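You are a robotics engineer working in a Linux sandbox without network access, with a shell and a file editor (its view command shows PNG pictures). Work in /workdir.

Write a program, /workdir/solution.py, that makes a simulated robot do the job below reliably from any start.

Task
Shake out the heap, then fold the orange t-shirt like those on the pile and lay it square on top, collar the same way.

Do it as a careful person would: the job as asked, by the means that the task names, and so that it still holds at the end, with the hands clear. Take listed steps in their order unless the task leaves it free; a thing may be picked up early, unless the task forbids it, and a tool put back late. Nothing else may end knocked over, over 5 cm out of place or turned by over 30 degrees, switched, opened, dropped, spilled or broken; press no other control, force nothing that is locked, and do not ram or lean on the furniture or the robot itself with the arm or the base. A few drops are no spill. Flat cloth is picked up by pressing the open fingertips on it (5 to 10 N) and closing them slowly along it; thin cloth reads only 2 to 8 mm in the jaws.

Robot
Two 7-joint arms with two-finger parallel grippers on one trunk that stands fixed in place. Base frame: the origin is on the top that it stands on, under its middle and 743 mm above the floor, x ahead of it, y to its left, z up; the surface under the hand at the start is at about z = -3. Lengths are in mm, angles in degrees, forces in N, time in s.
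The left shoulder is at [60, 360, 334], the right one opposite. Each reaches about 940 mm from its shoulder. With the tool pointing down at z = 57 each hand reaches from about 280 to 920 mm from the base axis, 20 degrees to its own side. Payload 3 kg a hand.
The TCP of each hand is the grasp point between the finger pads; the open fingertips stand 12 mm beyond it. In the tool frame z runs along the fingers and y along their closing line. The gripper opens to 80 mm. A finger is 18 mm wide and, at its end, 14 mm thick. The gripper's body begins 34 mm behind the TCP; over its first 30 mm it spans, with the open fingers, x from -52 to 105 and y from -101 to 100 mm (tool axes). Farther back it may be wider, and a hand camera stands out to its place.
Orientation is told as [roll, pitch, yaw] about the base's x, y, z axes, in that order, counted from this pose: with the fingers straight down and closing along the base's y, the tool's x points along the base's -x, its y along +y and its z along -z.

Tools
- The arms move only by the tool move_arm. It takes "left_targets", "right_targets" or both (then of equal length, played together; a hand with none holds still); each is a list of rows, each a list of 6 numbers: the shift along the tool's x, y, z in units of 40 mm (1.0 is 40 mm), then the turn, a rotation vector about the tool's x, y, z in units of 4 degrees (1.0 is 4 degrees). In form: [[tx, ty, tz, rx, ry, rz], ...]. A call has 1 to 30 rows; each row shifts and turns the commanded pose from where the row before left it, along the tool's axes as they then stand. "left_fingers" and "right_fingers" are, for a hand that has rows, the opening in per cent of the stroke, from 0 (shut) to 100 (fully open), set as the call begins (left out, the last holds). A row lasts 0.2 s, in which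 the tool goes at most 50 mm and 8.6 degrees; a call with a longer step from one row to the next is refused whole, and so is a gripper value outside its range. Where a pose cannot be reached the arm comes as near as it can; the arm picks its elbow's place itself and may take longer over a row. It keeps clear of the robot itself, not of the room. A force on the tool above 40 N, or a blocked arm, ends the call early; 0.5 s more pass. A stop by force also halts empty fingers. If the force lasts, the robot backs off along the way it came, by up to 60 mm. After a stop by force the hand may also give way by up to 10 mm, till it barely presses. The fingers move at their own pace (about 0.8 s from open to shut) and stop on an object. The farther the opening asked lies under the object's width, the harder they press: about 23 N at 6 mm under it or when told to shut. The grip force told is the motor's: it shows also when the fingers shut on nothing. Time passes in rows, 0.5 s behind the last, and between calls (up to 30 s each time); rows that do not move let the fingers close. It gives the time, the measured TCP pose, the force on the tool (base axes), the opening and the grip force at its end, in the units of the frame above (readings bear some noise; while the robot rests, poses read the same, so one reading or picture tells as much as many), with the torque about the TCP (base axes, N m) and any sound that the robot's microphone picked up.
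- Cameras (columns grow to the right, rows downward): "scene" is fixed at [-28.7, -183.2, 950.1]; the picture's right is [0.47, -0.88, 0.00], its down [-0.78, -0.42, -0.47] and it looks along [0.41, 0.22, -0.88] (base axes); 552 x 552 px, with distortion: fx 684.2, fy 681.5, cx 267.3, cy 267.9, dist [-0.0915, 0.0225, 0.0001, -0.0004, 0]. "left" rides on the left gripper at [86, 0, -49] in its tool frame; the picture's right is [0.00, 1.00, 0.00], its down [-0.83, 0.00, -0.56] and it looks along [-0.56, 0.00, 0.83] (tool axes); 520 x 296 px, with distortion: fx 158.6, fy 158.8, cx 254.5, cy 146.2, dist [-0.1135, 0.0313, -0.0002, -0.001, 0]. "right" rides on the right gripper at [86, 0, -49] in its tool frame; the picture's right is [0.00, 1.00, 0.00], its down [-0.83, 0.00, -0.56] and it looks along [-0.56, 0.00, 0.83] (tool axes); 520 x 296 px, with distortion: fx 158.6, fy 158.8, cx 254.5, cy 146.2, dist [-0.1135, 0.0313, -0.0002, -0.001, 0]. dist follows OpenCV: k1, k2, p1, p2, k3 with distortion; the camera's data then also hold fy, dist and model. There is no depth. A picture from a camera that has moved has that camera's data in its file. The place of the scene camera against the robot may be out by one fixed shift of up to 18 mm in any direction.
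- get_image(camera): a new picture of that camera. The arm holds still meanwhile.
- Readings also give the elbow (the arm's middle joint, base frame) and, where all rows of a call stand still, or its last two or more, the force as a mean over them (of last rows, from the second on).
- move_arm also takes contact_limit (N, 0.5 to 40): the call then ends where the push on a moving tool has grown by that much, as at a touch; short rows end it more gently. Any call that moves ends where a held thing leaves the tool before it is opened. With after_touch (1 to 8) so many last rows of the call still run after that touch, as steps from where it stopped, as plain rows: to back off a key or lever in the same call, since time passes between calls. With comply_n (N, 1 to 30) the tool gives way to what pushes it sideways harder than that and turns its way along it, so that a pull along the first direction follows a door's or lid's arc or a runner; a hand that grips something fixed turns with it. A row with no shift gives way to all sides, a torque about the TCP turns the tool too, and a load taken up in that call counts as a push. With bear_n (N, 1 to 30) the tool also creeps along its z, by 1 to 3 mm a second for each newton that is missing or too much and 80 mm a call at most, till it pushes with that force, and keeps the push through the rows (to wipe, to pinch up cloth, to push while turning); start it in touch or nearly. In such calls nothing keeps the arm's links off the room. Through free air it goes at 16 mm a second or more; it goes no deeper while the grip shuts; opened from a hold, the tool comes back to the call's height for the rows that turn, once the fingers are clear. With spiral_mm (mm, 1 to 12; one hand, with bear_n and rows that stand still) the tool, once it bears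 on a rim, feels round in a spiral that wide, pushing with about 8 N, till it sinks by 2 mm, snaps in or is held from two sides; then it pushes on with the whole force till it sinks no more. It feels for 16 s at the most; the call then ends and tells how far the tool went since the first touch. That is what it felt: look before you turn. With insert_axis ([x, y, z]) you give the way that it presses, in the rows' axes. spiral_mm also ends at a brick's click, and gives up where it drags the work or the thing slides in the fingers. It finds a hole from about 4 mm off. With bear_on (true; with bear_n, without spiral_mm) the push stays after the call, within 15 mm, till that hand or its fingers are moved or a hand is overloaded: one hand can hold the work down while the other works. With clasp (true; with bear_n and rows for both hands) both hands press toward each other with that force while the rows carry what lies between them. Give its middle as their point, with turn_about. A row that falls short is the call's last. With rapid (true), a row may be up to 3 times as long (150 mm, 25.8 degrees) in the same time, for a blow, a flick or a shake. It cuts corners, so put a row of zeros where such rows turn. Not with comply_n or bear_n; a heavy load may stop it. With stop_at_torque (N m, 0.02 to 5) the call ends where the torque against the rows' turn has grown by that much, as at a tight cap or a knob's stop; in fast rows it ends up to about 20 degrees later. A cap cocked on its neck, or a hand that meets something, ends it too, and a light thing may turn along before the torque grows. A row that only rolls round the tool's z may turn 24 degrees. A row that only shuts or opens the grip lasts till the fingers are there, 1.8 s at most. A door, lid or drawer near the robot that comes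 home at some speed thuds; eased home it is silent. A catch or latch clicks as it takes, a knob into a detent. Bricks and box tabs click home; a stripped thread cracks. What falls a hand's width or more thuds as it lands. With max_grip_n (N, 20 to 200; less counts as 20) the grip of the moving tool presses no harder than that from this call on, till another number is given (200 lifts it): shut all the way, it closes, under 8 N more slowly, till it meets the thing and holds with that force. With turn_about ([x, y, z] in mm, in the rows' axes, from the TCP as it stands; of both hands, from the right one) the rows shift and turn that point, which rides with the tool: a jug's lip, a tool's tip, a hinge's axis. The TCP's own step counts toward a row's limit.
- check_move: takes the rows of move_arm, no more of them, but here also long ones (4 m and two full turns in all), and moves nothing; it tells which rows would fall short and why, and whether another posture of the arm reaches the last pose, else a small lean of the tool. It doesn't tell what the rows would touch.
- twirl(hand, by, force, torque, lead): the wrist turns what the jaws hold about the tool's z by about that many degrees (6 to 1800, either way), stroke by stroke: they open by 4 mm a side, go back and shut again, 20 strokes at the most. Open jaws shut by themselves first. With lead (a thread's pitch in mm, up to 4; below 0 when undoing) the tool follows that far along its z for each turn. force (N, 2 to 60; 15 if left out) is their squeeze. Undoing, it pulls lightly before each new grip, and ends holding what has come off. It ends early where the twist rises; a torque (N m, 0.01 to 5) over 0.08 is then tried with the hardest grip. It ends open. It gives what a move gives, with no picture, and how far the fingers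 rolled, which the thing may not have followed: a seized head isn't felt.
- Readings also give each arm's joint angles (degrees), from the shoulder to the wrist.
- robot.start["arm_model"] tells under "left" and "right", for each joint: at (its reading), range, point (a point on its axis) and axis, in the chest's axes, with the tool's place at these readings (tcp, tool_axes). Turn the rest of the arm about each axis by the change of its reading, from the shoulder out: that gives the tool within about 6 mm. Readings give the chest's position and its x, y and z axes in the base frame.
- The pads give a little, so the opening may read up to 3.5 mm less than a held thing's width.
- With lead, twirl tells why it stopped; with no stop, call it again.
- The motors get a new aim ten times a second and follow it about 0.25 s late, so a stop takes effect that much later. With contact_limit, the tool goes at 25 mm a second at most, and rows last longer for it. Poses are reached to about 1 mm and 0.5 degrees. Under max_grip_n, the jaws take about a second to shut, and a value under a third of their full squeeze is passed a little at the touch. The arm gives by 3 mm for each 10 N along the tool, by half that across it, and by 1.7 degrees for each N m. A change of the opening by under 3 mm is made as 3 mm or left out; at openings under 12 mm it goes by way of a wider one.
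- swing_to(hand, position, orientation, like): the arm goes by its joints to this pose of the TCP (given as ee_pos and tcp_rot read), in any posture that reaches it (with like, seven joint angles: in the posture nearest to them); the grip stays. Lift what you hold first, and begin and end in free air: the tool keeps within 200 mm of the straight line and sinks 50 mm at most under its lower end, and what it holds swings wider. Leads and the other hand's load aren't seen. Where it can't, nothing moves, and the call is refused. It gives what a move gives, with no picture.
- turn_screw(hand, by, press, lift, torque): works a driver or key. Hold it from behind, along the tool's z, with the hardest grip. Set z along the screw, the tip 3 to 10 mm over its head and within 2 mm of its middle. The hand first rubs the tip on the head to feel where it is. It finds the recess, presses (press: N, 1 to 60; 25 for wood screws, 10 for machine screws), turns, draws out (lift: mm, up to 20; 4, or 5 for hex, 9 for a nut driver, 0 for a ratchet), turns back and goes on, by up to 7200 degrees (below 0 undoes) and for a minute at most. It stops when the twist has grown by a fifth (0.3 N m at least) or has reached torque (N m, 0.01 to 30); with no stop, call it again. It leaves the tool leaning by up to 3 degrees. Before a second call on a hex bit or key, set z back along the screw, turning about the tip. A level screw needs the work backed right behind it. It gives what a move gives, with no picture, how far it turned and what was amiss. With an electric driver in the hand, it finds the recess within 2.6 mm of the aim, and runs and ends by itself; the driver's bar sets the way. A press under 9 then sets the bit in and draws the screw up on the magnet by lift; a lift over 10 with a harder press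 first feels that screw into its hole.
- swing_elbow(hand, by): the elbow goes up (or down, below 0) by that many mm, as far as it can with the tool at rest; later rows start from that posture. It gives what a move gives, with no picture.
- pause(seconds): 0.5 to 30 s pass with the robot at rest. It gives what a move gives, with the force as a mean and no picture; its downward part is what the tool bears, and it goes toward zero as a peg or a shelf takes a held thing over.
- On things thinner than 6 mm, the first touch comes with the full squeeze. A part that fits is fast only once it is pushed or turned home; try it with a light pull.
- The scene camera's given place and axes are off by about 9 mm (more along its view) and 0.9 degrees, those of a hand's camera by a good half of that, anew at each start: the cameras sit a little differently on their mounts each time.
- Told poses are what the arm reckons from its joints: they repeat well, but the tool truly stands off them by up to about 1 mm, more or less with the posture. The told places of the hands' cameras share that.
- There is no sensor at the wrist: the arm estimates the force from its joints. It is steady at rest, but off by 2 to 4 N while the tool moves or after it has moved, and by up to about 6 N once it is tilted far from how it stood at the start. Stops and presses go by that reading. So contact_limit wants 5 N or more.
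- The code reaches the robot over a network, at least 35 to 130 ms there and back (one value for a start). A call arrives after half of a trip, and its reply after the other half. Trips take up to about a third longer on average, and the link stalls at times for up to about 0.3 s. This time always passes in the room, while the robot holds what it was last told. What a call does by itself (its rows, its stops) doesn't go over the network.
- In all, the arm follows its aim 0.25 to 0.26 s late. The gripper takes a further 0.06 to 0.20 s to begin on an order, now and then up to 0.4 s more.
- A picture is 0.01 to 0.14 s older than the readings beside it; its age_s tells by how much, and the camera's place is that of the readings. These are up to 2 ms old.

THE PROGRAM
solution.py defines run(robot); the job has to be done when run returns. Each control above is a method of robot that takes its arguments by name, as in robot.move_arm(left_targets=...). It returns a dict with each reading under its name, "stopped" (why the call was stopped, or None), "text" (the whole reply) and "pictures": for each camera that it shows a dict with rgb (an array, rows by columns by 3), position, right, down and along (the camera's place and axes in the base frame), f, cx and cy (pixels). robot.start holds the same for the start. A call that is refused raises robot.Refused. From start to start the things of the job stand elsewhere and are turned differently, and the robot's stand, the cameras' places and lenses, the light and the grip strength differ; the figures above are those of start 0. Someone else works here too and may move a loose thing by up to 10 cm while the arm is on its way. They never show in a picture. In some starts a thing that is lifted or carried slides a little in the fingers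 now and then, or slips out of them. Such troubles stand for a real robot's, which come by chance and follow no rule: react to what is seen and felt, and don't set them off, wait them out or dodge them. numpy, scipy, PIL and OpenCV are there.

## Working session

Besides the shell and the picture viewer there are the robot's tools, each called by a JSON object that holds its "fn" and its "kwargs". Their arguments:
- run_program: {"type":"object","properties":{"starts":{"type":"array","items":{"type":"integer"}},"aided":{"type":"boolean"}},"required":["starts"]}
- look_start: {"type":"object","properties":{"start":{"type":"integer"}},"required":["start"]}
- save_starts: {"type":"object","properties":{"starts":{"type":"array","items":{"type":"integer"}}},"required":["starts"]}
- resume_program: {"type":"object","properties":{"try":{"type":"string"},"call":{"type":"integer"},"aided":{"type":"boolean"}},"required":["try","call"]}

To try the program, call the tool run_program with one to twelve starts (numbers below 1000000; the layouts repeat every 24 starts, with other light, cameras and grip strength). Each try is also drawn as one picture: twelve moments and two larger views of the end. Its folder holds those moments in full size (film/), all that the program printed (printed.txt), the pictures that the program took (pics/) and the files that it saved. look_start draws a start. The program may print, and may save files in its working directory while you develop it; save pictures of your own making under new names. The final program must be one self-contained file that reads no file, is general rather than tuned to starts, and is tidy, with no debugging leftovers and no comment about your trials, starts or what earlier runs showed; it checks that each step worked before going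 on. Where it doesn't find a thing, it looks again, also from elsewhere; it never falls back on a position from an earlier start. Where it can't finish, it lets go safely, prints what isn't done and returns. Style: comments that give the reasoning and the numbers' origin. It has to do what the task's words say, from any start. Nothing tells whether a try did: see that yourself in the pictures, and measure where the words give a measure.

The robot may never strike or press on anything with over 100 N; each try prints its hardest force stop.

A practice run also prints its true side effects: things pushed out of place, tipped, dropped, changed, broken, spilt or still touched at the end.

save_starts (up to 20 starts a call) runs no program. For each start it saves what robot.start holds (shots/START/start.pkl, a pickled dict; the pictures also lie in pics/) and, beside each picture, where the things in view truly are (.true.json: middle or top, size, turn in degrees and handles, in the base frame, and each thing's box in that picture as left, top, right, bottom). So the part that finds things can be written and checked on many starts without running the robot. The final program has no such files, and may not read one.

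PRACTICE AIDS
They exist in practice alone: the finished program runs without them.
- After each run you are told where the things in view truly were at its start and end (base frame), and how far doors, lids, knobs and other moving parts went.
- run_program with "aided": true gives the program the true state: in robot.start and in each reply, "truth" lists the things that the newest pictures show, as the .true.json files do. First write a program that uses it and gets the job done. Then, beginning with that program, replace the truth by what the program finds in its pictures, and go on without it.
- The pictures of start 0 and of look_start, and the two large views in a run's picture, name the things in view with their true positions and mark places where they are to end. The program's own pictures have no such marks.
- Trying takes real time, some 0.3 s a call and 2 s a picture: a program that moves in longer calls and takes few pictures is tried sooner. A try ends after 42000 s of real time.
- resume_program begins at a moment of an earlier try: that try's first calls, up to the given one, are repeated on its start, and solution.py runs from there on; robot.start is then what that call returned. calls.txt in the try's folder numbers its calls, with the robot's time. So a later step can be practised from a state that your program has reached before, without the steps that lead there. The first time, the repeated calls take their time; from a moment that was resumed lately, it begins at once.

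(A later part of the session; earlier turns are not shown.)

View /workdir/view/a.jpg

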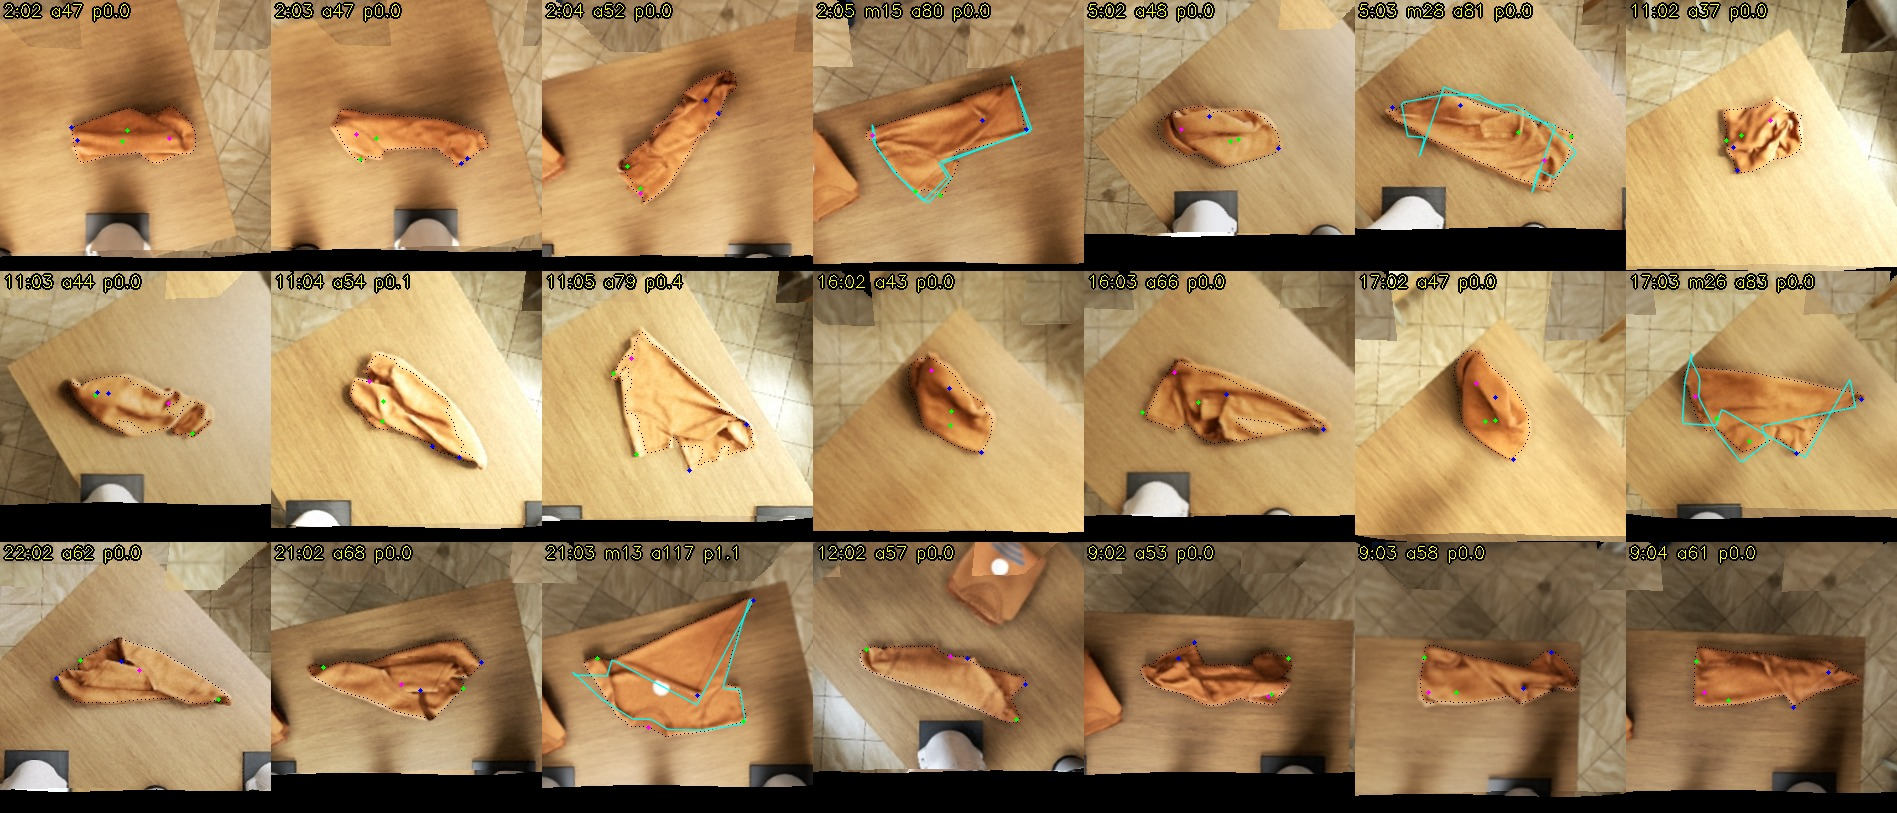

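```bash
cd /workdir && tail -3 runs/008_start16/calls.txt | cut -c1-600; tail -c 600 runs/008_start16/printed.txt; echo; grep -h 'pinch\|stretch' runs/008_start21/log.txt | grep -v '^ ' | cut -c1-250 | sed 's/shake_and_lay>//'; echo; grep -v '^ ' runs/008_start16/log.txt | tail -18 | cut -c1-230| sed 's/shake_and_lay>//'; NOFIT= REACH=200 python3 dev/show.py view/b.jpg 5 300 runs/008_start{0,2,5,11,16,17,22,21,12,9}:1
```

```text
62 103.8 s move_arm
63 105.5 s move_arm
64 106.6 s move_arm
Trouble('the left hand fell short of its aim')
None

[18s] t=16.4 pinch>travel 8 60   l:[399.5, 478.1, 398.9, 0.0, 0.0, -0.2] F[-0.8, 0.8, 1.5] w60.0 r:[223.8, -133.4, 104.1, 111.4, 0.1, 0.1] F[-0.7, -0.2, -1.3] w60.0
[19s] t=18.1 pinch 4 None   r:[224.6, -132.7, 41.4, 111.4, 0.1, 0.0] F[-1.0, -0.4, -1.0] w60.0
[29s] t=20.1 pinch 7 None {'bear_n': 7}  r:[224.5, -132.7, 26.4, 111.4, 0.1, 0.1] F[-0.7, -1.2, -1.2] w60.0
[59s] t=22.1 pinch 7 None {'bear_n': 7}  r:[225.1, -131.8, 11.1, 111.4, 0.1, 0.1] F[0.0, -1.7, -1.1] w60.0
[95s] t=24.1 pinch 7 None {'bear_n': 7}  r:[224.9, -132.6, 9.4, 111.4, -0.1, 0.5] F[-0.5, 0.7, 7.0] w60.0
[223s] t=30.1 pinch 3 0 {'bear_n': 7}  r:[224.8, -132.9, 9.7, 111.5, -0.5, 0.0] F[-0.2, -0.2, 7.1] w7.2
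[489s] t=50.9 pinch>travel 7 50   l:[428.5, 209.3, 94.3, -87.3, -0.1, -0.2] F[-0.5, 0.8, 1.0] w50.2 r:[454.7, -264.7, 95.0, 93.1, 0.2, -0.2] F[-0.6, -0.9, 0.2] w49.8
[505s] t=53.1 pinch 4 None   l:[429.4, 209.0, 31.3, -87.0, 0.1, 0.2] F[0.0, 0.2, 0.3] w50.2 r:[452.4, -264.8, 31.7, 92.7, -0.3, -0.1] F[-0.5, 0.3, -0.4] w49.8
[531s] t=54.9 pinch 6 None {'bear_n': 7}  l:[429.9, 209.5, 20.5, -87.0, 0.1, 0.3] F[-1.1, 1.1, 0.2] w50.2 r:[452.6, -264.4, 15.7, 92.7, -0.3, -0.1] F[-1.1, -0.8, -0.7] w49.8
[558s] t=56.7 pinch 6 None {'bear_n': 7}  l:[429.5, 209.6, 9.7, -87.0, 0.1, 0.2] F[-1.3, 0.5, 0.5] w50.2 r:[452.8, -264.5, 9.1, 92.7, -0.4, 0.0] F[-1.6, -0.9, 8.2] w49.8
[587s] t=58.4 pinch 6 None {'bear_n': 7}  l:[429.8, 209.5, 9.2, -87.0, 0.0, 0.0] F[0.2, 0.9, 1.2] w50.2 r:[452.9, -264.5, 9.8, 92.7, -0.4, 0.0] F[-0.5, -0.9, 2.6] w49.8
[614s] t=60.2 pinch 6 None {'bear_n': 7}  l:[429.5, 209.6, 9.1, -87.0, 0.1, 0.1] F[0.5, 0.8, 2.4] w50.2 r:[452.6, -264.6, 9.4, 92.7, -0.4, 0.0] F[-0.7, -2.1, 1.6] w49.8
[729s] t=66.2 pinch 3 0 {'bear_n': 7}  l:[430.0, 209.5, 8.8, -87.0, 0.0, 0.2] F[-1.3, -0.2, 6.4] w4.2 r:[452.3, -264.5, 8.6, 92.8, -0.4, -0.1] F[-4.5, -3.3, 19.0] w3.8
[787s] t=69.4 stretch 1 None   l:[129.3, 76.9, 371.8, -69.9, 0.0, 0.0] F[-0.3, -0.4, -0.1] w3.8 r:[293.0, -376.7, 372.6, 109.9, 0.0, 0.5] F[-0.7, -0.7, -2.5] w3.8
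[802s] t=70.2 stretch 1 None   l:[125.8, 82.4, 372.6, -69.9, 0.0, 0.0] F[-0.6, 0.1, -0.6] w3.8 r:[296.4, -382.2, 372.3, 109.9, 0.1, 0.0] F[-2.9, 0.2, -1.7] w3.8
[816s] t=71.0 stretch 1 None   l:[124.6, 88.7, 371.4, -69.9, 0.0, 0.0] F[-0.5, -0.2, -0.6] w3.8 r:[297.6, -387.1, 371.9, 109.9, 0.0, 0.0] F[-1.8, -0.3, -2.5] w3.8
[831s] t=71.9 stretch 1 None   l:[122.3, 93.3, 372.4, -70.5, 0.0, 0.0] F[-0.3, -0.9, 0.5] w3.8 r:[299.5, -393.3, 371.6, 110.3, 0.0, 0.0] F[-0.3, 1.8, -1.3] w3.8
[841s] t=72.7 stretch 1 None   l:[120.3, 100.1, 371.9, -69.8, -0.1, 0.0] F[-1.1, -1.7, 0.1] w3.8 r:[301.3, -399.4, 372.4, 109.8, 0.0, 0.0] F[-0.1, 1.5, -1.0] w3.8
[852s] t=73.5 stretch 1 None   l:[118.5, 104.9, 372.1, -69.9, 0.1, 0.0] F[0.6, -2.0, 0.4] w3.8 r:[304.6, -404.6, 372.2, 109.8, 0.0, 0.0] F[-1.0, 2.2, -1.4] w3.8
[863s] t=74.3 stretch 1 None   l:[116.9, 111.0, 371.2, -69.9, 0.2, 0.0] F[1.5, -3.0, -1.0] w3.8 r:[305.4, -409.9, 372.0, 110.3, -0.2, 0.0] F[-1.5, 2.2, -1.6] w3.8
[991s] t=88.3 pinch>travel 8 44   l:[368.7, 149.4, 87.5, -107.8, 0.1, 0.0] F[-0.3, 0.5, 0.3] w43.7 r:[283.9, -115.0, 87.6, 72.5, 0.0, 0.1] F[-0.3, -0.7, -0.3] w43.7
[996s] t=89.7 pinch 4 None   l:[369.8, 148.6, 24.7, -107.7, 0.1, -0.1] F[-0.7, 0.6, 1.7] w43.7 r:[285.6, -115.2, 24.7, 72.4, 0.1, 0.1] F[0.7, -0.7, -1.6] w43.7
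[1009s] t=91.1 pinch 4 None {'bear_n': 7}  l:[369.9, 148.5, 20.6, -107.7, 0.1, 0.0] F[-0.3, 1.4, 0.9] w43.7 r:[285.6, -114.9, 14.9, 72.4, 0.0, 0.1] F[-1.9, -1.2, -0.8] w43.7
[1027s] t=92.5 pinch 4 None {'bear_n': 7}  l:[369.7, 148.5, 15.7, -107.7, 0.1, 0.0] F[-0.9, 1.6, 0.9] w43.7 r:[285.4, -114.6, 9.9, 72.4, -0.1, -0.2] F[0.0, 0.7, 0.8] w43.7
[1047s] t=94.0 pinch 4 None {'bear_n': 7}  l:[369.7, 148.7, 11.3, -107.7, 0.1, 0.1] F[-0.5, 1.2, 2.8] w43.7 r:[285.7, -114.5, 9.2, 72.4, 0.0, -0.1] F[-2.1, -0.2, 14.8] w43.7
[1066s] t=95.4 pinch 4 None {'bear_n': 7}  l:[370.3, 148.5, 10.3, -107.7, 0.1, 0.2] F[-1.7, 1.6, 5.4] w43.7 r:[285.6, -114.2, 9.5, 72.4, -0.1, -0.1] F[-0.1, -0.4, 2.3] w43.7
[1077s] t=96.0 pinch 3 0 {'bear_n': 7} stopped in row 1 (right hand): the force on the tool passed its limit at 48 N (the readings are from after the stop); the commanded pose is now the measured one l:[370.6, 148.5, 10.7, -107.7, 0.1, 

[943s] t=83.1 pinch 6 None {'bear_n': 7}  r:[305.3, -95.3, 10.0, 87.2, -0.1, -0.2] F[-1.8, 0.4, 6.2] w49.7 l:[325.2, 369.9, 21.8, -92.8, 0.2, 0.0] F[-0.3, -0.4, 1.9] w49.7
[974s] t=84.9 pinch 6 None {'bear_n': 7}  r:[305.1, -95.4, 9.9, 87.2, -0.2, -0.3] F[-1.2, 0.7, 7.1] w50.0 l:[325.6, 369.6, 16.4, -92.8, 0.2, 0.0] F[-0.5, -0.7, 1.7] w49.7
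[1001s] t=86.6 pinch 6 None {'bear_n': 7}  r:[305.0, -95.4, 9.8, 87.2, -0.2, -0.3] F[-1.2, 0.7, 7.4] w50.0 l:[325.3, 370.3, 11.2, -92.8, 0.2, 0.0] F[-1.0, -1.4, 1.1] w49.7
[1042s] t=89.2 pinch 3 0 {'bear_n': 7}  r:[306.0, -94.9, 10.0, 87.2, -0.2, 0.1] F[0.2, 0.8, 6.6] w5.4 l:[325.7, 370.2, 8.4, -92.8, 0.2, 0.1] F[-1.7, -2.2, 9.3] w2.2
[1098s] t=93.0 lay_by_ends>shake_and_lay 11 None   r:[621.6, -67.7, 368.8, 80.3, 0.2, 0.2] F[0.2, 0.9, -0.5] w5.0 l:[705.7, 391.4, 370.8, -99.8, -0.2, -0.1] F[-1.9, -1.6, 0.7] w2.2
[1116s] t=94.5 stretch 1 None   l:[705.7, 393.0, 371.6, -100.3, -0.2, -0.1] F[-1.4, -0.8, 0.6] w2.2 r:[624.8, -74.3, 372.2, 79.9, 0.1, -0.4] F[-1.2, 0.2, -0.2] w5.0
[1125s] t=95.4 stretch 1 None   l:[707.3, 397.7, 372.2, -99.7, 0.2, 0.2] F[-1.8, -2.4, -0.1] w2.2 r:[622.1, -79.8, 371.8, 79.9, -0.2, 0.0] F[-1.0, 0.4, -0.6] w5.0
[1134s] t=96.2 stretch 1 None   l:[706.9, 403.4, 371.8, -100.2, -0.2, -0.1] F[-1.6, -2.7, 0.3] w2.2 r:[621.9, -85.8, 372.6, 80.0, 0.1, 0.3] F[-1.0, 0.7, -0.8] w5.0
[1142s] t=96.9 stretch 1 None   l:[709.0, 410.2, 371.3, -100.1, 0.1, 0.2] F[-1.8, -2.3, 0.2] w2.2 r:[620.0, -91.2, 371.6, 80.1, 0.0, -0.3] F[-1.0, 1.6, -1.8] w5.0
[1151s] t=97.7 stretch 1 None   l:[710.2, 417.1, 372.0, -99.6, 0.1, 0.2] F[-0.9, -3.7, -0.3] w2.2 r:[619.5, -97.4, 371.4, 80.2, -0.3, 0.2] F[-0.6, 2.4, -1.4] w5.4
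[1162s] t=98.4 stretch 1 None   l:[711.1, 421.5, 373.0, -100.1, -0.1, -0.5] F[-1.1, -3.7, 0.4] w2.2 r:[618.1, -102.9, 372.7, 79.8, 0.4, 0.0] F[-0.1, 2.9, -1.4] w5.4
[1195s] t=100.5 lay_by_ends>shake_and_lay 8 None   l:[709.9, 415.4, 371.2, -100.1, 0.0, 0.2] F[-1.6, -2.4, -0.2] w2.2 r:[619.5, -98.3, 371.5, 80.0, -0.1, -0.2] F[-1.0, 1.9, -0.9] w5.0
[1241s] t=103.8 lay_by_ends>shake_and_lay 13 None   l:[365.0, 477.9, 25.3, -100.1, 0.2, 19.4] F[-1.7, -2.3, 0.3] w2.2 r:[274.1, -36.6, 25.5, 79.7, -0.1, -19.6] F[0.5, 1.7, 2.2] w5.0
[1262s] t=105.5 release 6 40   l:[325.2, 484.4, 94.2, -100.1, 0.0, 20.5] F[-1.2, -0.9, -1.7] w40.3 r:[234.5, -30.6, 95.4, 80.3, 0.1, -19.9] F[-0.2, -1.4, 1.6] w40.0
[1263s] t=106.6 look>travel 9 80   l:[342.7, 479.8, 140.4, -92.5, 1.4, 18.9] F[-1.7, 0.6, -0.5] w79.9 r:[261.4, -13.3, 165.6, 71.4, 2.2, -17.8] F[-0.7, -1.0, 0.9] w79.9
[1263s] Traceback (most recent call last):
<run_path>.Trouble: the left hand fell short of its aim
```

View /workdir/view/b.jpg

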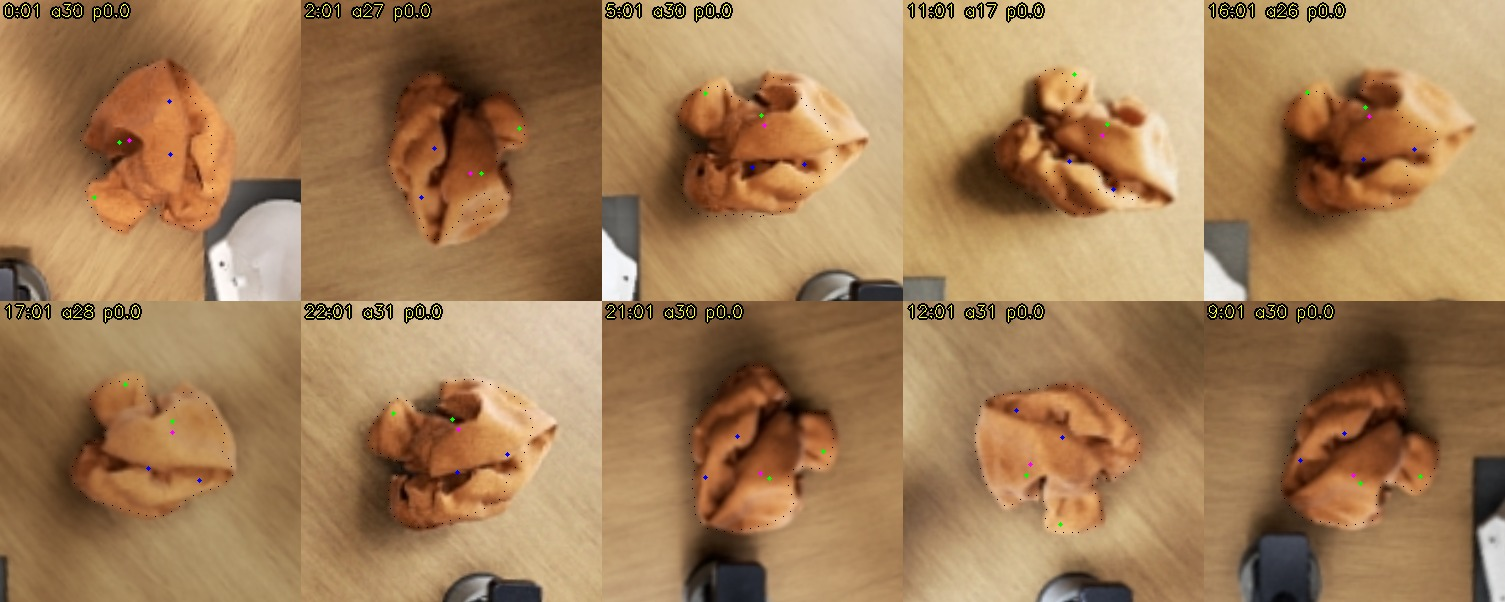

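```bash
cd /workdir
cat > dev/t6.py <<'EOF'
import sys; sys.path.insert(0,'dev')
from show import *
ims=[];nm=[]
for f in ['11/look01','11/look05','16/look03','2/look01','5/look02','22/look02']:
    d=loadlook(f'runs/008_start{f}.pkl'); c=find_cloth(d['V'],d['table'],d['z'],d['pile']); g=Grid(c.middle,300,2.3)
    ont=depth_in_box(d['table'].to_local(g.xy),TABLE_SIZE)>15
    for v in d['V']:
        m=rgbmap(v,g.xy,0); ims.append(np.nan_to_num(m).astype(np.uint8)[::-1,::-1,::-1])
        o=np.nan_to_num(v.orange(g.xy,0),nan=-2); ims.append(cv2.applyColorMap(np.clip((o+.6)*128,0,255).astype(np.uint8),cv2.COLORMAP_TURBO)[::-1,::-1])
        p=m[ont&np.isfinite(m[...,0])]
        h=np.histogram2d(p[:,0]-p[:,1],p[:,1],(100,128),((0,100),(0,256)))[0]; h=cv2.resize(np.uint8(np.clip(np.log1p(h)*45,0,255))[::-1],(256,256)); h=np.dstack([h]*3)
        G=np.arange(256)
        for k in (1,1.416): h[np.int32(255-2.56*k*v.camera.table_colour*np.interp(G,*WOOD_CURVE)),G]=(0,0,255)
        ims.append(h); nm+=[f,'','']
tile(ims,6,'view/a.jpg',nm)
EOF
python3 dev/t6.py
```

```text
(no output)
```

View /workdir/view/a.jpg

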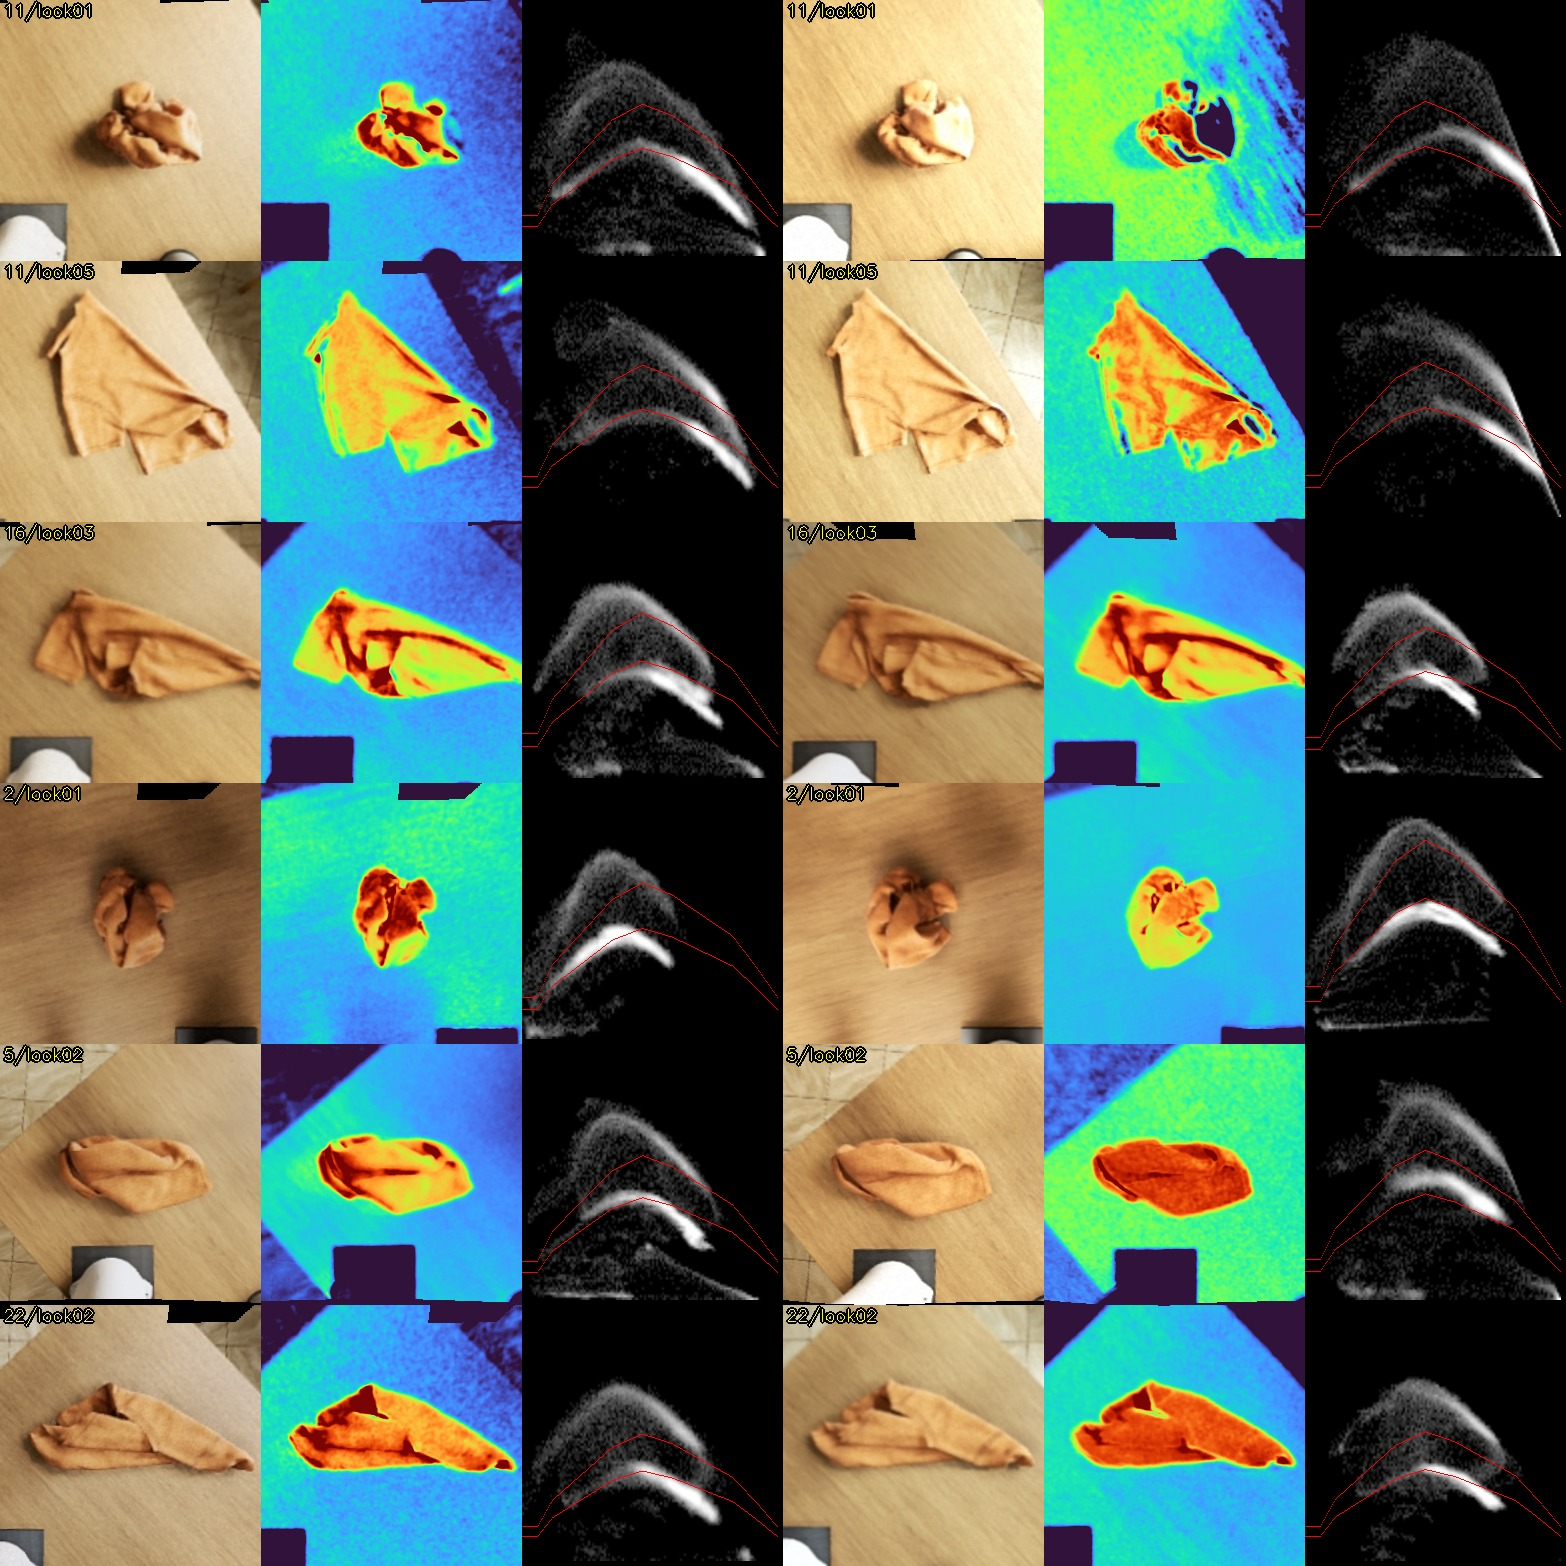

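```bash
cd /workdir && cat > dev/t6.py <<'EOF'
import sys; sys.path.insert(0,'dev')
from show import *
ims=[];nm=[]
for f in ['11/look01','11/look05','16/look03','2/look01','21/look03']:
    d=loadlook(f'runs/008_start{f}.pkl'); c=find_cloth(d['V'],d['table'],d['z'],d['pile']); g=Grid(c.middle,300,2.6)
    ont=depth_in_box(d['table'].to_local(g.xy),TABLE_SIZE)>15
    for v in d['V']:
        m=rgbmap(v,g.xy,0); ims.append(np.nan_to_num(m).astype(np.uint8)[::-1,::-1,::-1])
        m=cv2.GaussianBlur(m,(0,0),.8)
        R,G,B=np.moveaxis(m,-1,0); hue=(R-G)/np.maximum(R-B+10,10)
        k=ont&np.isfinite(R)
        t=k&(c.grid.sample(c.depth,g.xy)<-8)&(R-B>25)&(depth_in_box(d['pile'].to_local(g.xy),PILE_SIZE)<-50)
        pf=np.polyfit(G[t],hue[t],2); ref=np.polyval(pf,np.clip(G,*np.percentile(G[t],[.2,99.8])))
        o=np.nan_to_num((hue-ref)/.13,nan=-2); ims.append(cv2.applyColorMap(np.clip((o+.6)*128,0,255).astype(np.uint8),cv2.COLORMAP_TURBO)[::-1,::-1])
        h=np.histogram2d(hue[k],G[k],(115,115),((0,.8),(0,256)))[0]; h=cv2.resize(np.uint8(np.clip(np.log1p(h)*45,0,255))[::-1],(230,230)); h=np.dstack([h]*3)
        ims.append(h); nm+=[f,'','']
tile(ims,6,'view/a.jpg',nm)
EOF
python3 dev/t6.py
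```

```text
(no output)
```

View /workdir/view/a.jpg

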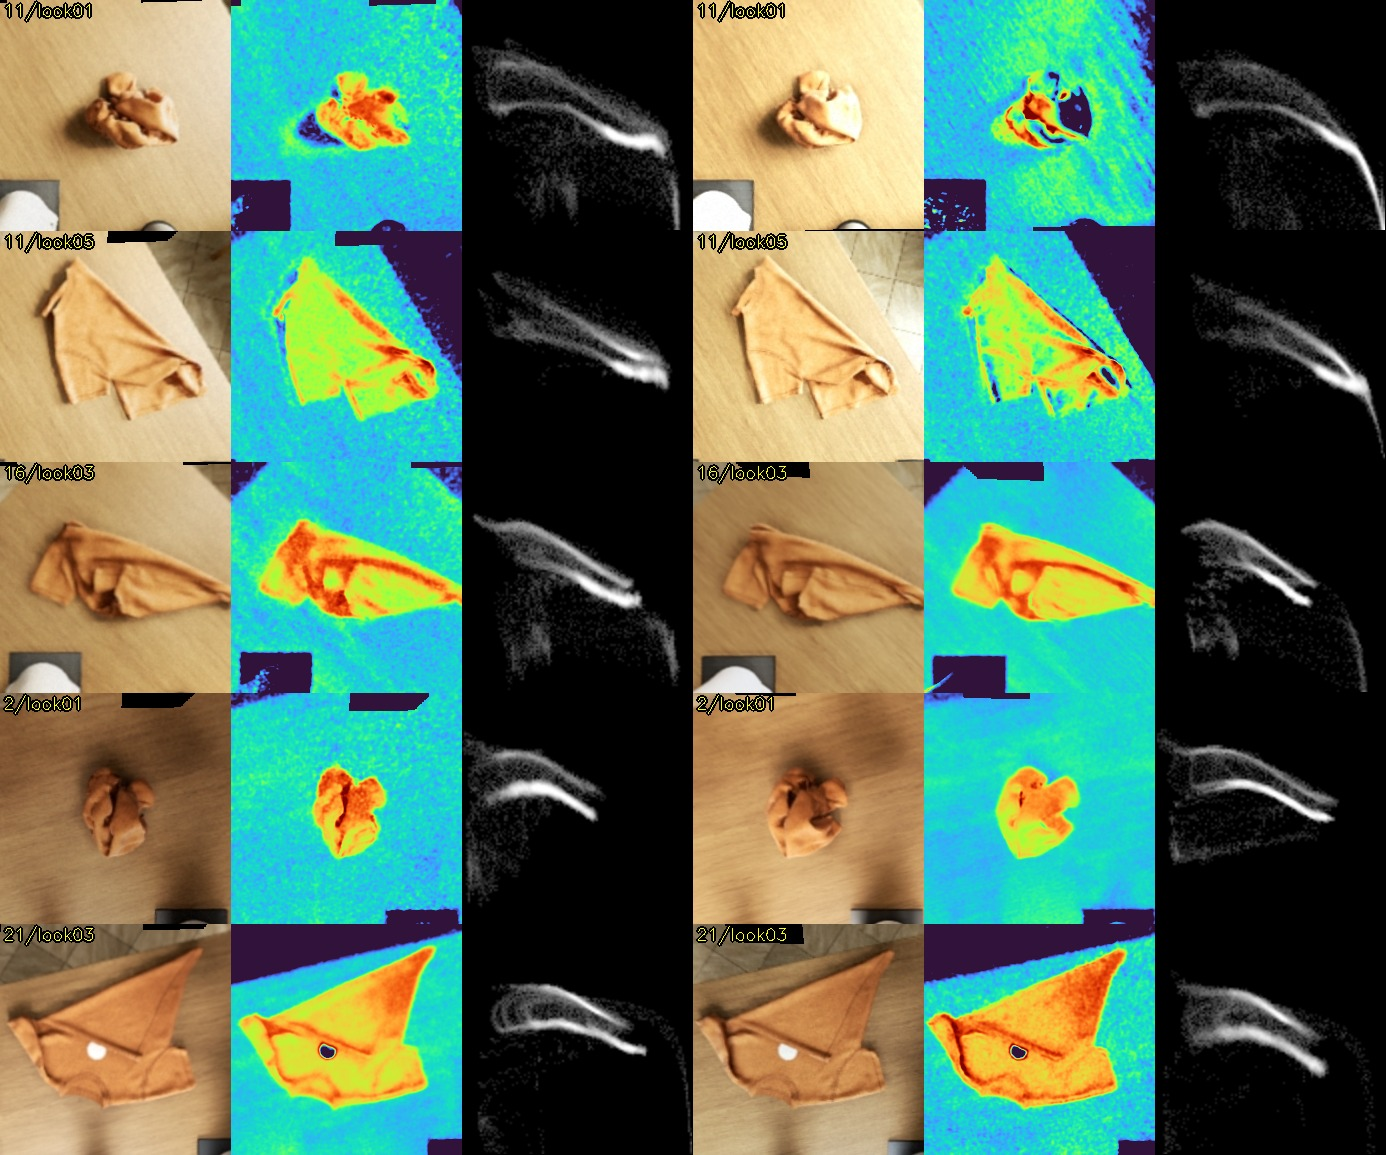

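```bash
cd /workdir && python3 - <<'EOF'
def sub(f,a,b,cnt=1):
    s=open(f).read(); assert a in s,(f,a); open(f,'w').write(s.replace(a,b))
def between(f,a,b,new):
    s=open(f).read(); i=s.index(a); j=s.index(b,i) if b else len(s); open(f,'w').write(s[:i]+new+s[j:])
open('dev/ed.py','w').write('''def sub(f,a,b):
    s=open(f).read(); assert a in s,(f,a); open(f,'w').write(s.replace(a,b))
def between(f,a,b,new):
    s=open(f).read(); i=s.index(a); j=s.index(b,i) if b else len(s); open(f,'w').write(s[:i]+new+s[j:])
B,A,V,S,P,J=['/workdir/src/'+n+'.py' for n in ('10_base','20_arms','30_vision','35_shirt','40_plan','50_job')]
''')
B,A,V,S,P,J=['/workdir/src/'+n+'.py' for n in ('10_base','20_arms','30_vision','35_shirt','40_plan','50_job')]
between(V,"        rgb = smoothed(picture)\n","    def on_plane",'''        rgb = smoothed(picture)
        rgb[camera.blind] = np.nan
        red, green, blue = np.moveaxis(rgb, -1, 0)
        redness = (red - green) / np.interp(green, *WOOD_CURVE)
        # Hue tells cloth from wood less clearly than redness does, but sheen doesn't change it.
        hue = (red - green) / np.maximum(red - blue + 12, 25) + 0.0012 * np.maximum(green, 90)
        self.layers = {
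            "green": green, "redness": redness, "hue": hue,
            # 1 on cloth, 0 on the table, about -0.5 on the floor, -1.3 on grey, less on blue
            "orange": (redness / camera.table_colour - 1) / (CLOTH_OVER_TABLE - 1),
            "trust": np.interp(red, (246, 253), (1, 0.1)),      # colour is lost where red clips
        }

    def learn_wood(self, xy, z, bare):
        """Measure colours against this picture's own bare table, at each brightness."""
        bare = bare & (self.on_plane("orange", xy, z) > -0.6)
        levels = np.int32(self.on_plane("green", xy, z)[bare] / 8)
        known = np.flatnonzero(np.bincount(levels) > 30)
        if len(known):
            wood = {name: np.interp(self.layers["green"], 8 * known + 4,
                                    ndimage.median(self.on_plane(name, xy, z)[bare], levels, known))
                    for name in ("redness", "hue")}
            # Flat cloth is 0.55 redder than wood, and 0.11 farther in hue.
            self.layers["orange"] = ((self.layers["redness"] / wood["redness"] - 1) / 0.55
                                     + np.maximum(self.layers["hue"] - wood["hue"], -0.11) / 0.11) / 2

''')
sub(V,"cv2.remap(self.layers[layer], column","cv2.remap(np.float32(self.layers[layer]), column")
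between(V,"\n    def orange(self, xy, z)","def mean_seen",'''

def fused(views, xy, z):
    """How orange these places are by all views together; NaN where none shows them."""
    orange, trust = (np.array([view.on_plane(layer, xy, z) for view in views]) for layer in ("orange", "trust"))
    weight = np.nansum(trust * np.isfinite(orange), 0)
    return np.nansum(trust * np.clip(orange, -1, 1.1), 0) / np.where(weight > 0, weight, np.nan)


''')
sub(V,"view.orange(",'view.on_plane("orange", ')
sub(V,"        self.table_colour = np.nanmedian(","        self.table_colour = 1\n        self.table_colour = np.nanmedian(")
between(S,"def find_cloth","",'''def find_cloth(views, table, table_z, pile):
    """The largest patch of cloth on the table besides the pile; None if there is none."""
    grid = Grid(table.origin, 760, 3)
    on_table = depth_in_box(table.to_local(grid.xy), TABLE_SIZE)
    corners = pile.to_base(box(-0.5, 0.55, -0.55, 0.55) * PILE_SIZE)
    hidden = np.zeros(grid.shape, bool)
    for view in views:
        eye = view.position
        beyond = eye[:2] + (corners - eye[:2]) / (1 - PILE_HEIGHT / (eye[2] - table_z))
        hidden |= grid.fill(cv2.convexHull(np.float32(np.vstack([corners, beyond])))[:, 0])

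    def patch(orange, level):
        mask = largest_part(opened((orange > level) & (on_table > -50) & ~hidden, 3))
        return ndimage.binary_fill_holes(~opened(~mask, 3))

    rough = patch(fused(views, grid.xy, table_z + 4), 0.45)
    for view in views:
        view.learn_wood(grid.xy, table_z, (on_table > 20) & (grid.depth_in(rough | hidden) < -15))
    orange = fused(views, grid.xy, table_z + 4)
    mask = patch(orange, 0.48)
    return Cloth(grid, mask, orange) if mask.sum() * grid.cell ** 2 > 100 * 100 else None


''')
between(S,"    def tips(self)","    def print_area",'''    def tips(self):
        """Lobes and corners, the one with the narrowest neck first: it is likely a sleeve."""
        lobes = []
        for steps in range(8, 20):
            before, after = np.roll(self.edge, steps, 0), np.roll(self.edge, -steps, 0)
            in_cloth = self.grid.sample(self.depth, (before + after) / 2) > 0
            lobes.append(in_cloth * steps / (norm(after - before) + 20))
        lobes = ndimage.gaussian_filter1d(np.max(lobes, axis=0), 1, mode="wrap")
        peaks = np.flatnonzero(lobes == ndimage.maximum_filter1d(lobes, 17, mode="wrap"))
        return self.edge[peaks[np.argsort(-lobes[peaks])]]

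''')
# arms
sub(A,"WRIST_SPAN = (205, 710) ","WRIST_SPAN = (195, 708) ")
sub(A,'''    slack = np.min([span[..., 0] - WRIST_SPAN[0], WRIST_SPAN[1] - span[..., 0],''','''    # A hand that is low has to come down past the shoulder's height, where the span is least.
    least_span = norm(np.maximum(wrist - shoulder, [-np.inf, -np.inf, 0]))
    slack = np.min([least_span - WRIST_SPAN[0], WRIST_SPAN[1] - span[..., 0],''')
between(A,"BRISK, CALM","EMPTY_JAWS","BRISK, CALM, GENTLE = 235, 150, 80        # speeds in mm/s\n")
between(A,"    def play(","    def travel",'''    def play(self, rows, opening=None, **options):
        """Run rows of any number. Gives the reason of a stop, if contact_limit asks for one."""
        for first in range(0, max(map(len, rows.values())), 30):
            call = {hand + "_targets": steps[first:first + 30] for hand, steps in rows.items()}
            if opening is not None:
                call.update({hand + "_fingers": 100 * opening / STROKE for hand in rows})
            try:
                self.reading = self.robot.move_arm(**call, **options)
            except self.robot.Refused as refusal:
                raise Trouble(f"a move was refused: {refusal}")
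            if self.reading["stopped"]:
                if "contact_limit" in options:
                    return self.reading["stopped"]
                raise Trouble(self.reading["stopped"])

    def stay(self, hands, opening=None):
        """Come to rest, or let the fingers go to an opening."""
        self.play({hand: [[0] * 6] for hand in hands}, opening)

    def follow(self, ways, speeds=BRISK, opening=None, **options):
        """Go straight from pose to pose, all hands in step, with a speed for each leg or for all."""
        ways = {hand: np.vstack([self.pose(hand), way]) for hand, way in ways.items()}
        legs = np.array([np.diff(way, axis=0) for way in ways.values()])
        # A row may turn by a degree for each 6 mm that it may go.
        lengths = np.maximum(norm(legs[..., :3]), 6 * norm(legs[..., 3:])).max(0)
        counts = np.maximum(np.ceil(lengths / (ROW_TIME * np.asarray(speeds))), 1).astype(int)
        marks = np.concatenate([leg + np.arange(1, n + 1) / n for leg, n in enumerate(counts)])
        rows = {hand: self.rows(hand, np.transpose([np.interp(marks, range(len(way)), v) for v in way.T]))
                for hand, way in ways.items()}
        stop = self.play(rows, opening, **options)
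        for hand, way in ways.items():
            if not stop and norm(self.pose(hand)[:3] - way[-1, :3]) > 30:
                raise Trouble(f"the {hand} hand fell short of its aim")
        return stop

    def touch(self, goals):
        """Lower each hand toward its pose till it meets something. Gives the forces before."""
        free, goals = {hand: self.force(hand)[2] for hand in goals}, dict(goals)
        while goals and (stop := self.follow(goals, 20, contact_limit=6)):
            goals = {hand: goal for hand, goal in goals.items() if f"({OTHER[hand]} hand)" in stop}
        return free

    def press(self, free, force):
        """Sink or rise till each hand presses with about this force; it gives 0.3 mm a newton."""
        for _ in range(5):
            lacking = {hand: force - (self.force(hand)[2] - free[hand]) for hand in free}
            if max(map(abs, lacking.values())) < 3:
                break
            self.play({hand: [[0, 0, 0.35 * lack / 40, 0, 0, 0]] for hand, lack in lacking.items()})

''')
sub(A,"4 * norm((b[h] - a[h])[3:])","6 * norm((b[h] - a[h])[3:])")
sub(A,"int(length / 65)","int(length / 85)")
sub(A,"1.25 * BRISK","BRISK")
# plan
between(P,"    share = np.array([0, 0, 0.25","def best_lay",'''    share = np.array([0, 0, 0.25, 0.5, 0.75, 1, 1, 1, 1, 1])
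    xy = (start + middle) / 2 + share[:, None] * (hang - (start + middle) / 2)[:, None]
    xy[:, 0] = start
    xy[:, -3:] += np.array([0.5, 0.85, 1])[:, None] * (places[:, :2] - hang)[:, None]
    top = length + PILE_HEIGHT + 25
    z = table_z + np.array([15, 0.55 * top, 0.8 * top, 0.95 * top, top, top,
                            *np.interp((0, 0.5, 0.85, 1), (0, 1), (length + 15, 28))])
    for extra in (0, 360):
        turn = (places[:, 2:] - angle) % 360 - extra
        angles = angle + share * turn
        for ways in manned(hold(abreast(xy, angles, span), z, angles), len(points)):
            yield ways, abs(turn[:, 0])


''')
sub(P,"five up to where it hangs, where its tail touches, the release.","five up to where it hangs, where its tail touches, three down.")
sub(P,"angle, -20 * swung ** 2)","angle)")
# job
sub(J,"self.arms.stay(HANDS, ROW_TIME)","self.arms.stay(HANDS)")
between(J,"        arms.follow(above(thickness + 8)","    def check_grip",'''        arms.follow(above(thickness + 8), GENTLE)
        arms.press(arms.touch(above(-6)), PRESS)
        arms.stay(ways, 0)
        self.check_grip(ways)

''')
sub(J,"raised(way[-1] + 1.3 * step, 5), raised(way[-1] + 2 * step, 70)]","raised(way[-1] + step, 8), raised(way[-1] + step, 65)]")
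sub(J,"(50, 30, CALM), opening)","(55, 25, CALM), opening)")
between(J,"        flick = ","        self.check_grip(ways)\n        self.release",'''        flick = np.append(50 * ahead, [-30, 0, 0, 0])
        arms.follow({hand: [way[0] + k * flick for k in (1, 0, 1, 0, 1, 0, 0, 0)] for hand, way in ways.items()},
                    2 * BRISK, rapid=True)
        self.check_grip(ways)
        arms.follow({hand: way[1:] for hand, way in ways.items()}, (CALM, BRISK, BRISK, CALM))
''')
sub(J,"range(4, most, 6)","range(8, most, 8)")
sub(J,"tension > 3.3","tension > 2.8")
between(J,"        both_ends =","        choices = [",'''        both_ends = [hold(np.array([[[-15, 0], [-500, y]]]), [15], [-90]) for y in (-70, 70)]
        places = places_for(box(-550, 20, -100, 100), both_ends, self.table, self.pile)
''')
sub(J,"return self.shake_and_lay(ways, 50, 15, 45)","return self.shake_and_lay(ways, 50, 12, 65)")
sub(J,"530, places), 60, 25)","530, places), 60, 20)")
sub(J,"ways, 44, 8, 25)","ways, 44, 6, 20)")
open(J,'a').write('''    # -------- folding

    def fold(self, points, crease, angle, opening):
        ways = roomiest(manned(fold_holds(points, crease, angle, self.table_z)))
        self.pinch(ways, opening, 8)
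        self.arms.follow({hand: way[1:] for hand, way in ways.items()}, CALM)
        self.check_grip(ways)
        self.release(ways, heading(angle), 30)


''')
s=open(J).read().replace("\n\n\n    # -------- folding","\n\n    # -------- folding"); open(J,'w').write(s)
sub('dev/hook.py',"Arms.play=_play2",'''Arms.play=_play2
_follow=Arms.follow
def _follow2(self,ways,*a,**k):
    try: return _follow(self,ways,*a,**k)
    except Trouble as e:
        log('FAIL',e,{h:np.array(w,ndmin=2)[-1] for h,w in ways.items()},self.reading['text'].replace('\\n',' | ')); raise
Arms.follow=_follow2''')
sub('dev/hook.py',"who=[f.name for f in traceback.extract_stack()[-4:-1]]","who=[f.name for f in traceback.extract_stack()[:-1] if 'follow' not in f.name][-2:]")
sub('dev/hook.py',"r['stopped'] or ''","(r['stopped'] or '')[:90]")
sub('dev/fake.py',"            if 'bear_n' in a: p[2]=12\n","")
sub('dev/fake.py',"[0,0,a.get('bear_n',0)]","[0,0,7*(p[2]<12)]")
EOF
cat > dev/e4.py <<'EOF'
def run(robot):
    job=Job(robot); v=startno()//24
    try:
        cloth=job.look(job.survey().middle)
        cloth=job.lay_by_tip(cloth,cloth.tips()[:2])
        for k in range(1):
            e=cloth.ends(); L=norm(e[0]-e[1]); log('strip',L,cloth.area)
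            if L>480: break
            cloth=job.lay_by_tip(cloth,cloth.tips()[:2])
        cloth=job.lay_by_ends(cloth)
        for k in range(3):
            lie=fit_lie(cloth); log('LIE',lie.numbers,lie.misfit(cloth),cloth.area,cloth.print_area())
            if cloth.area>155000 or k==2: break
            cloth=job.lay_by_shoulders(cloth,lie,(1,-1))
        print(state())
        if cloth.area>150000:
            f=lie.frame; w=(26,34,44)[v%3]
            side = np.array([HEM + [20, -15], (CUFF_LOW + 2 * CUFF_HIGH) / 3 - [0, 15]])
            for s in (1,-1):
                pts=np.array([cloth.inside(p,w/2-6) for p in f.to_base(side*[1,s])])
                job.fold(pts,f.to_base((0,s*FOLD_WIDTH/2)),f.angle-90*s,w)
                cloth=job.look(cloth.middle)
            pts=np.array([cloth.inside(p,w/2-6) for p in f.to_base(both_sides([5,78]))])
            job.fold(pts,f.to_base((FOLD_X,0)),f.angle,w)
            cloth=job.look(cloth.middle)
    except Exception as e:
        log(traceback.format_exc()); print(repr(e))
EOF
bash dev/build.sh dev/hook.py dev/e4.py; python3 dev/fake.py 2 5; cat > dev/t7.py <<'EOF'
import sys; sys.path.insert(0,'dev')
from show import *
from geo import *
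L=pickle.load(open('dev/lay.pkl','rb'))
for f in sorted(glob.glob('runs/*/look01.pkl')):
    d=loadlook(f); c=find_cloth(d['V'],d['table'],d['z'],d['pile'])
    if 'shirt' in d['truth']: print(f,c.area,norm(c.tips()[:3]-d['truth']['shirt']['own_corners'][2][:2]).round())
EOF
python3 dev/t7.py
```

```text
2 Trouble('no way to take the shirt up there')
2.9
5 Trouble('no way to take the shirt up there')
1.4
runs/008_start0/look01.pkl 34263 [ 28. 159. 149.]
runs/008_start11/look01.pkl 31104 [ 20. 209. 164.]
runs/008_start12/look01.pkl 34281 [ 29. 167. 150.]
runs/008_start16/look01.pkl 34245 [162.  55. 165.]
runs/008_start17/look01.pkl 35568 [196.  23. 173.]
runs/008_start2/look01.pkl 31842 [ 23. 149. 163.]
runs/008_start21/look01.pkl 37413 [ 24. 160. 212.]
runs/008_start22/look01.pkl 34713 [ 21. 210. 158.]
runs/008_start5/look01.pkl 35775 [208.  16. 160.]
runs/008_start9/look01.pkl 35991 [ 24. 160. 153.]
```

```bash
cd /workdir && python3 - <<'EOF'
import sys; sys.path.insert(0,'dev')
from ed import *
sub(V,"np.clip(orange, -1, 1.1)","np.clip(orange, -1, 0.8)")
sub(S,"mask = patch(orange, 0.48)","mask = patch(orange, 0.45)")
between(S,"        lobes = []","        lobes = ndimage",'''        hull = self.grid.fill(cv2.convexHull(np.float32(self.edge))[:, 0])
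        notch = self.grid.sample(self.grid.depth_in(hull), self.edge)
        lobes = []
        for steps in range(8, 20):
            before, after = np.roll(self.edge, steps, 0), np.roll(self.edge, -steps, 0)
            in_cloth = self.grid.sample(self.depth, (before + after) / 2) > 0
            set_off = 40 + np.minimum(np.roll(notch, steps), np.roll(notch, -steps)) - notch
            lobes.append(in_cloth * set_off * steps / (norm(after - before) + 20))
''')
EOF
bash dev/build.sh dev/hook.py dev/e4.py; python3 dev/t7.py;  python3 dev/show.py view/a.jpg 6 300 runs/008_start{11,16,21}
```

```text
runs/008_start0/look01.pkl 31032 [ 31. 150. 154.]
runs/008_start11/look01.pkl 30681 [ 20.  96. 210.]
runs/008_start12/look01.pkl 33516 [ 33. 152. 166.]
runs/008_start16/look01.pkl 33804 [168.   8. 166.]
runs/008_start17/look01.pkl 33291 [ 18. 146. 157.]
runs/008_start2/look01.pkl 31923 [ 24. 162. 151.]
runs/008_start21/look01.pkl 32589 [ 22. 155. 162.]
runs/008_start22/look01.pkl 32607 [ 21. 159. 147.]
runs/008_start5/look01.pkl 32679 [ 18. 149. 158.]
runs/008_start9/look01.pkl 32724 [ 24. 157. 165.]
```

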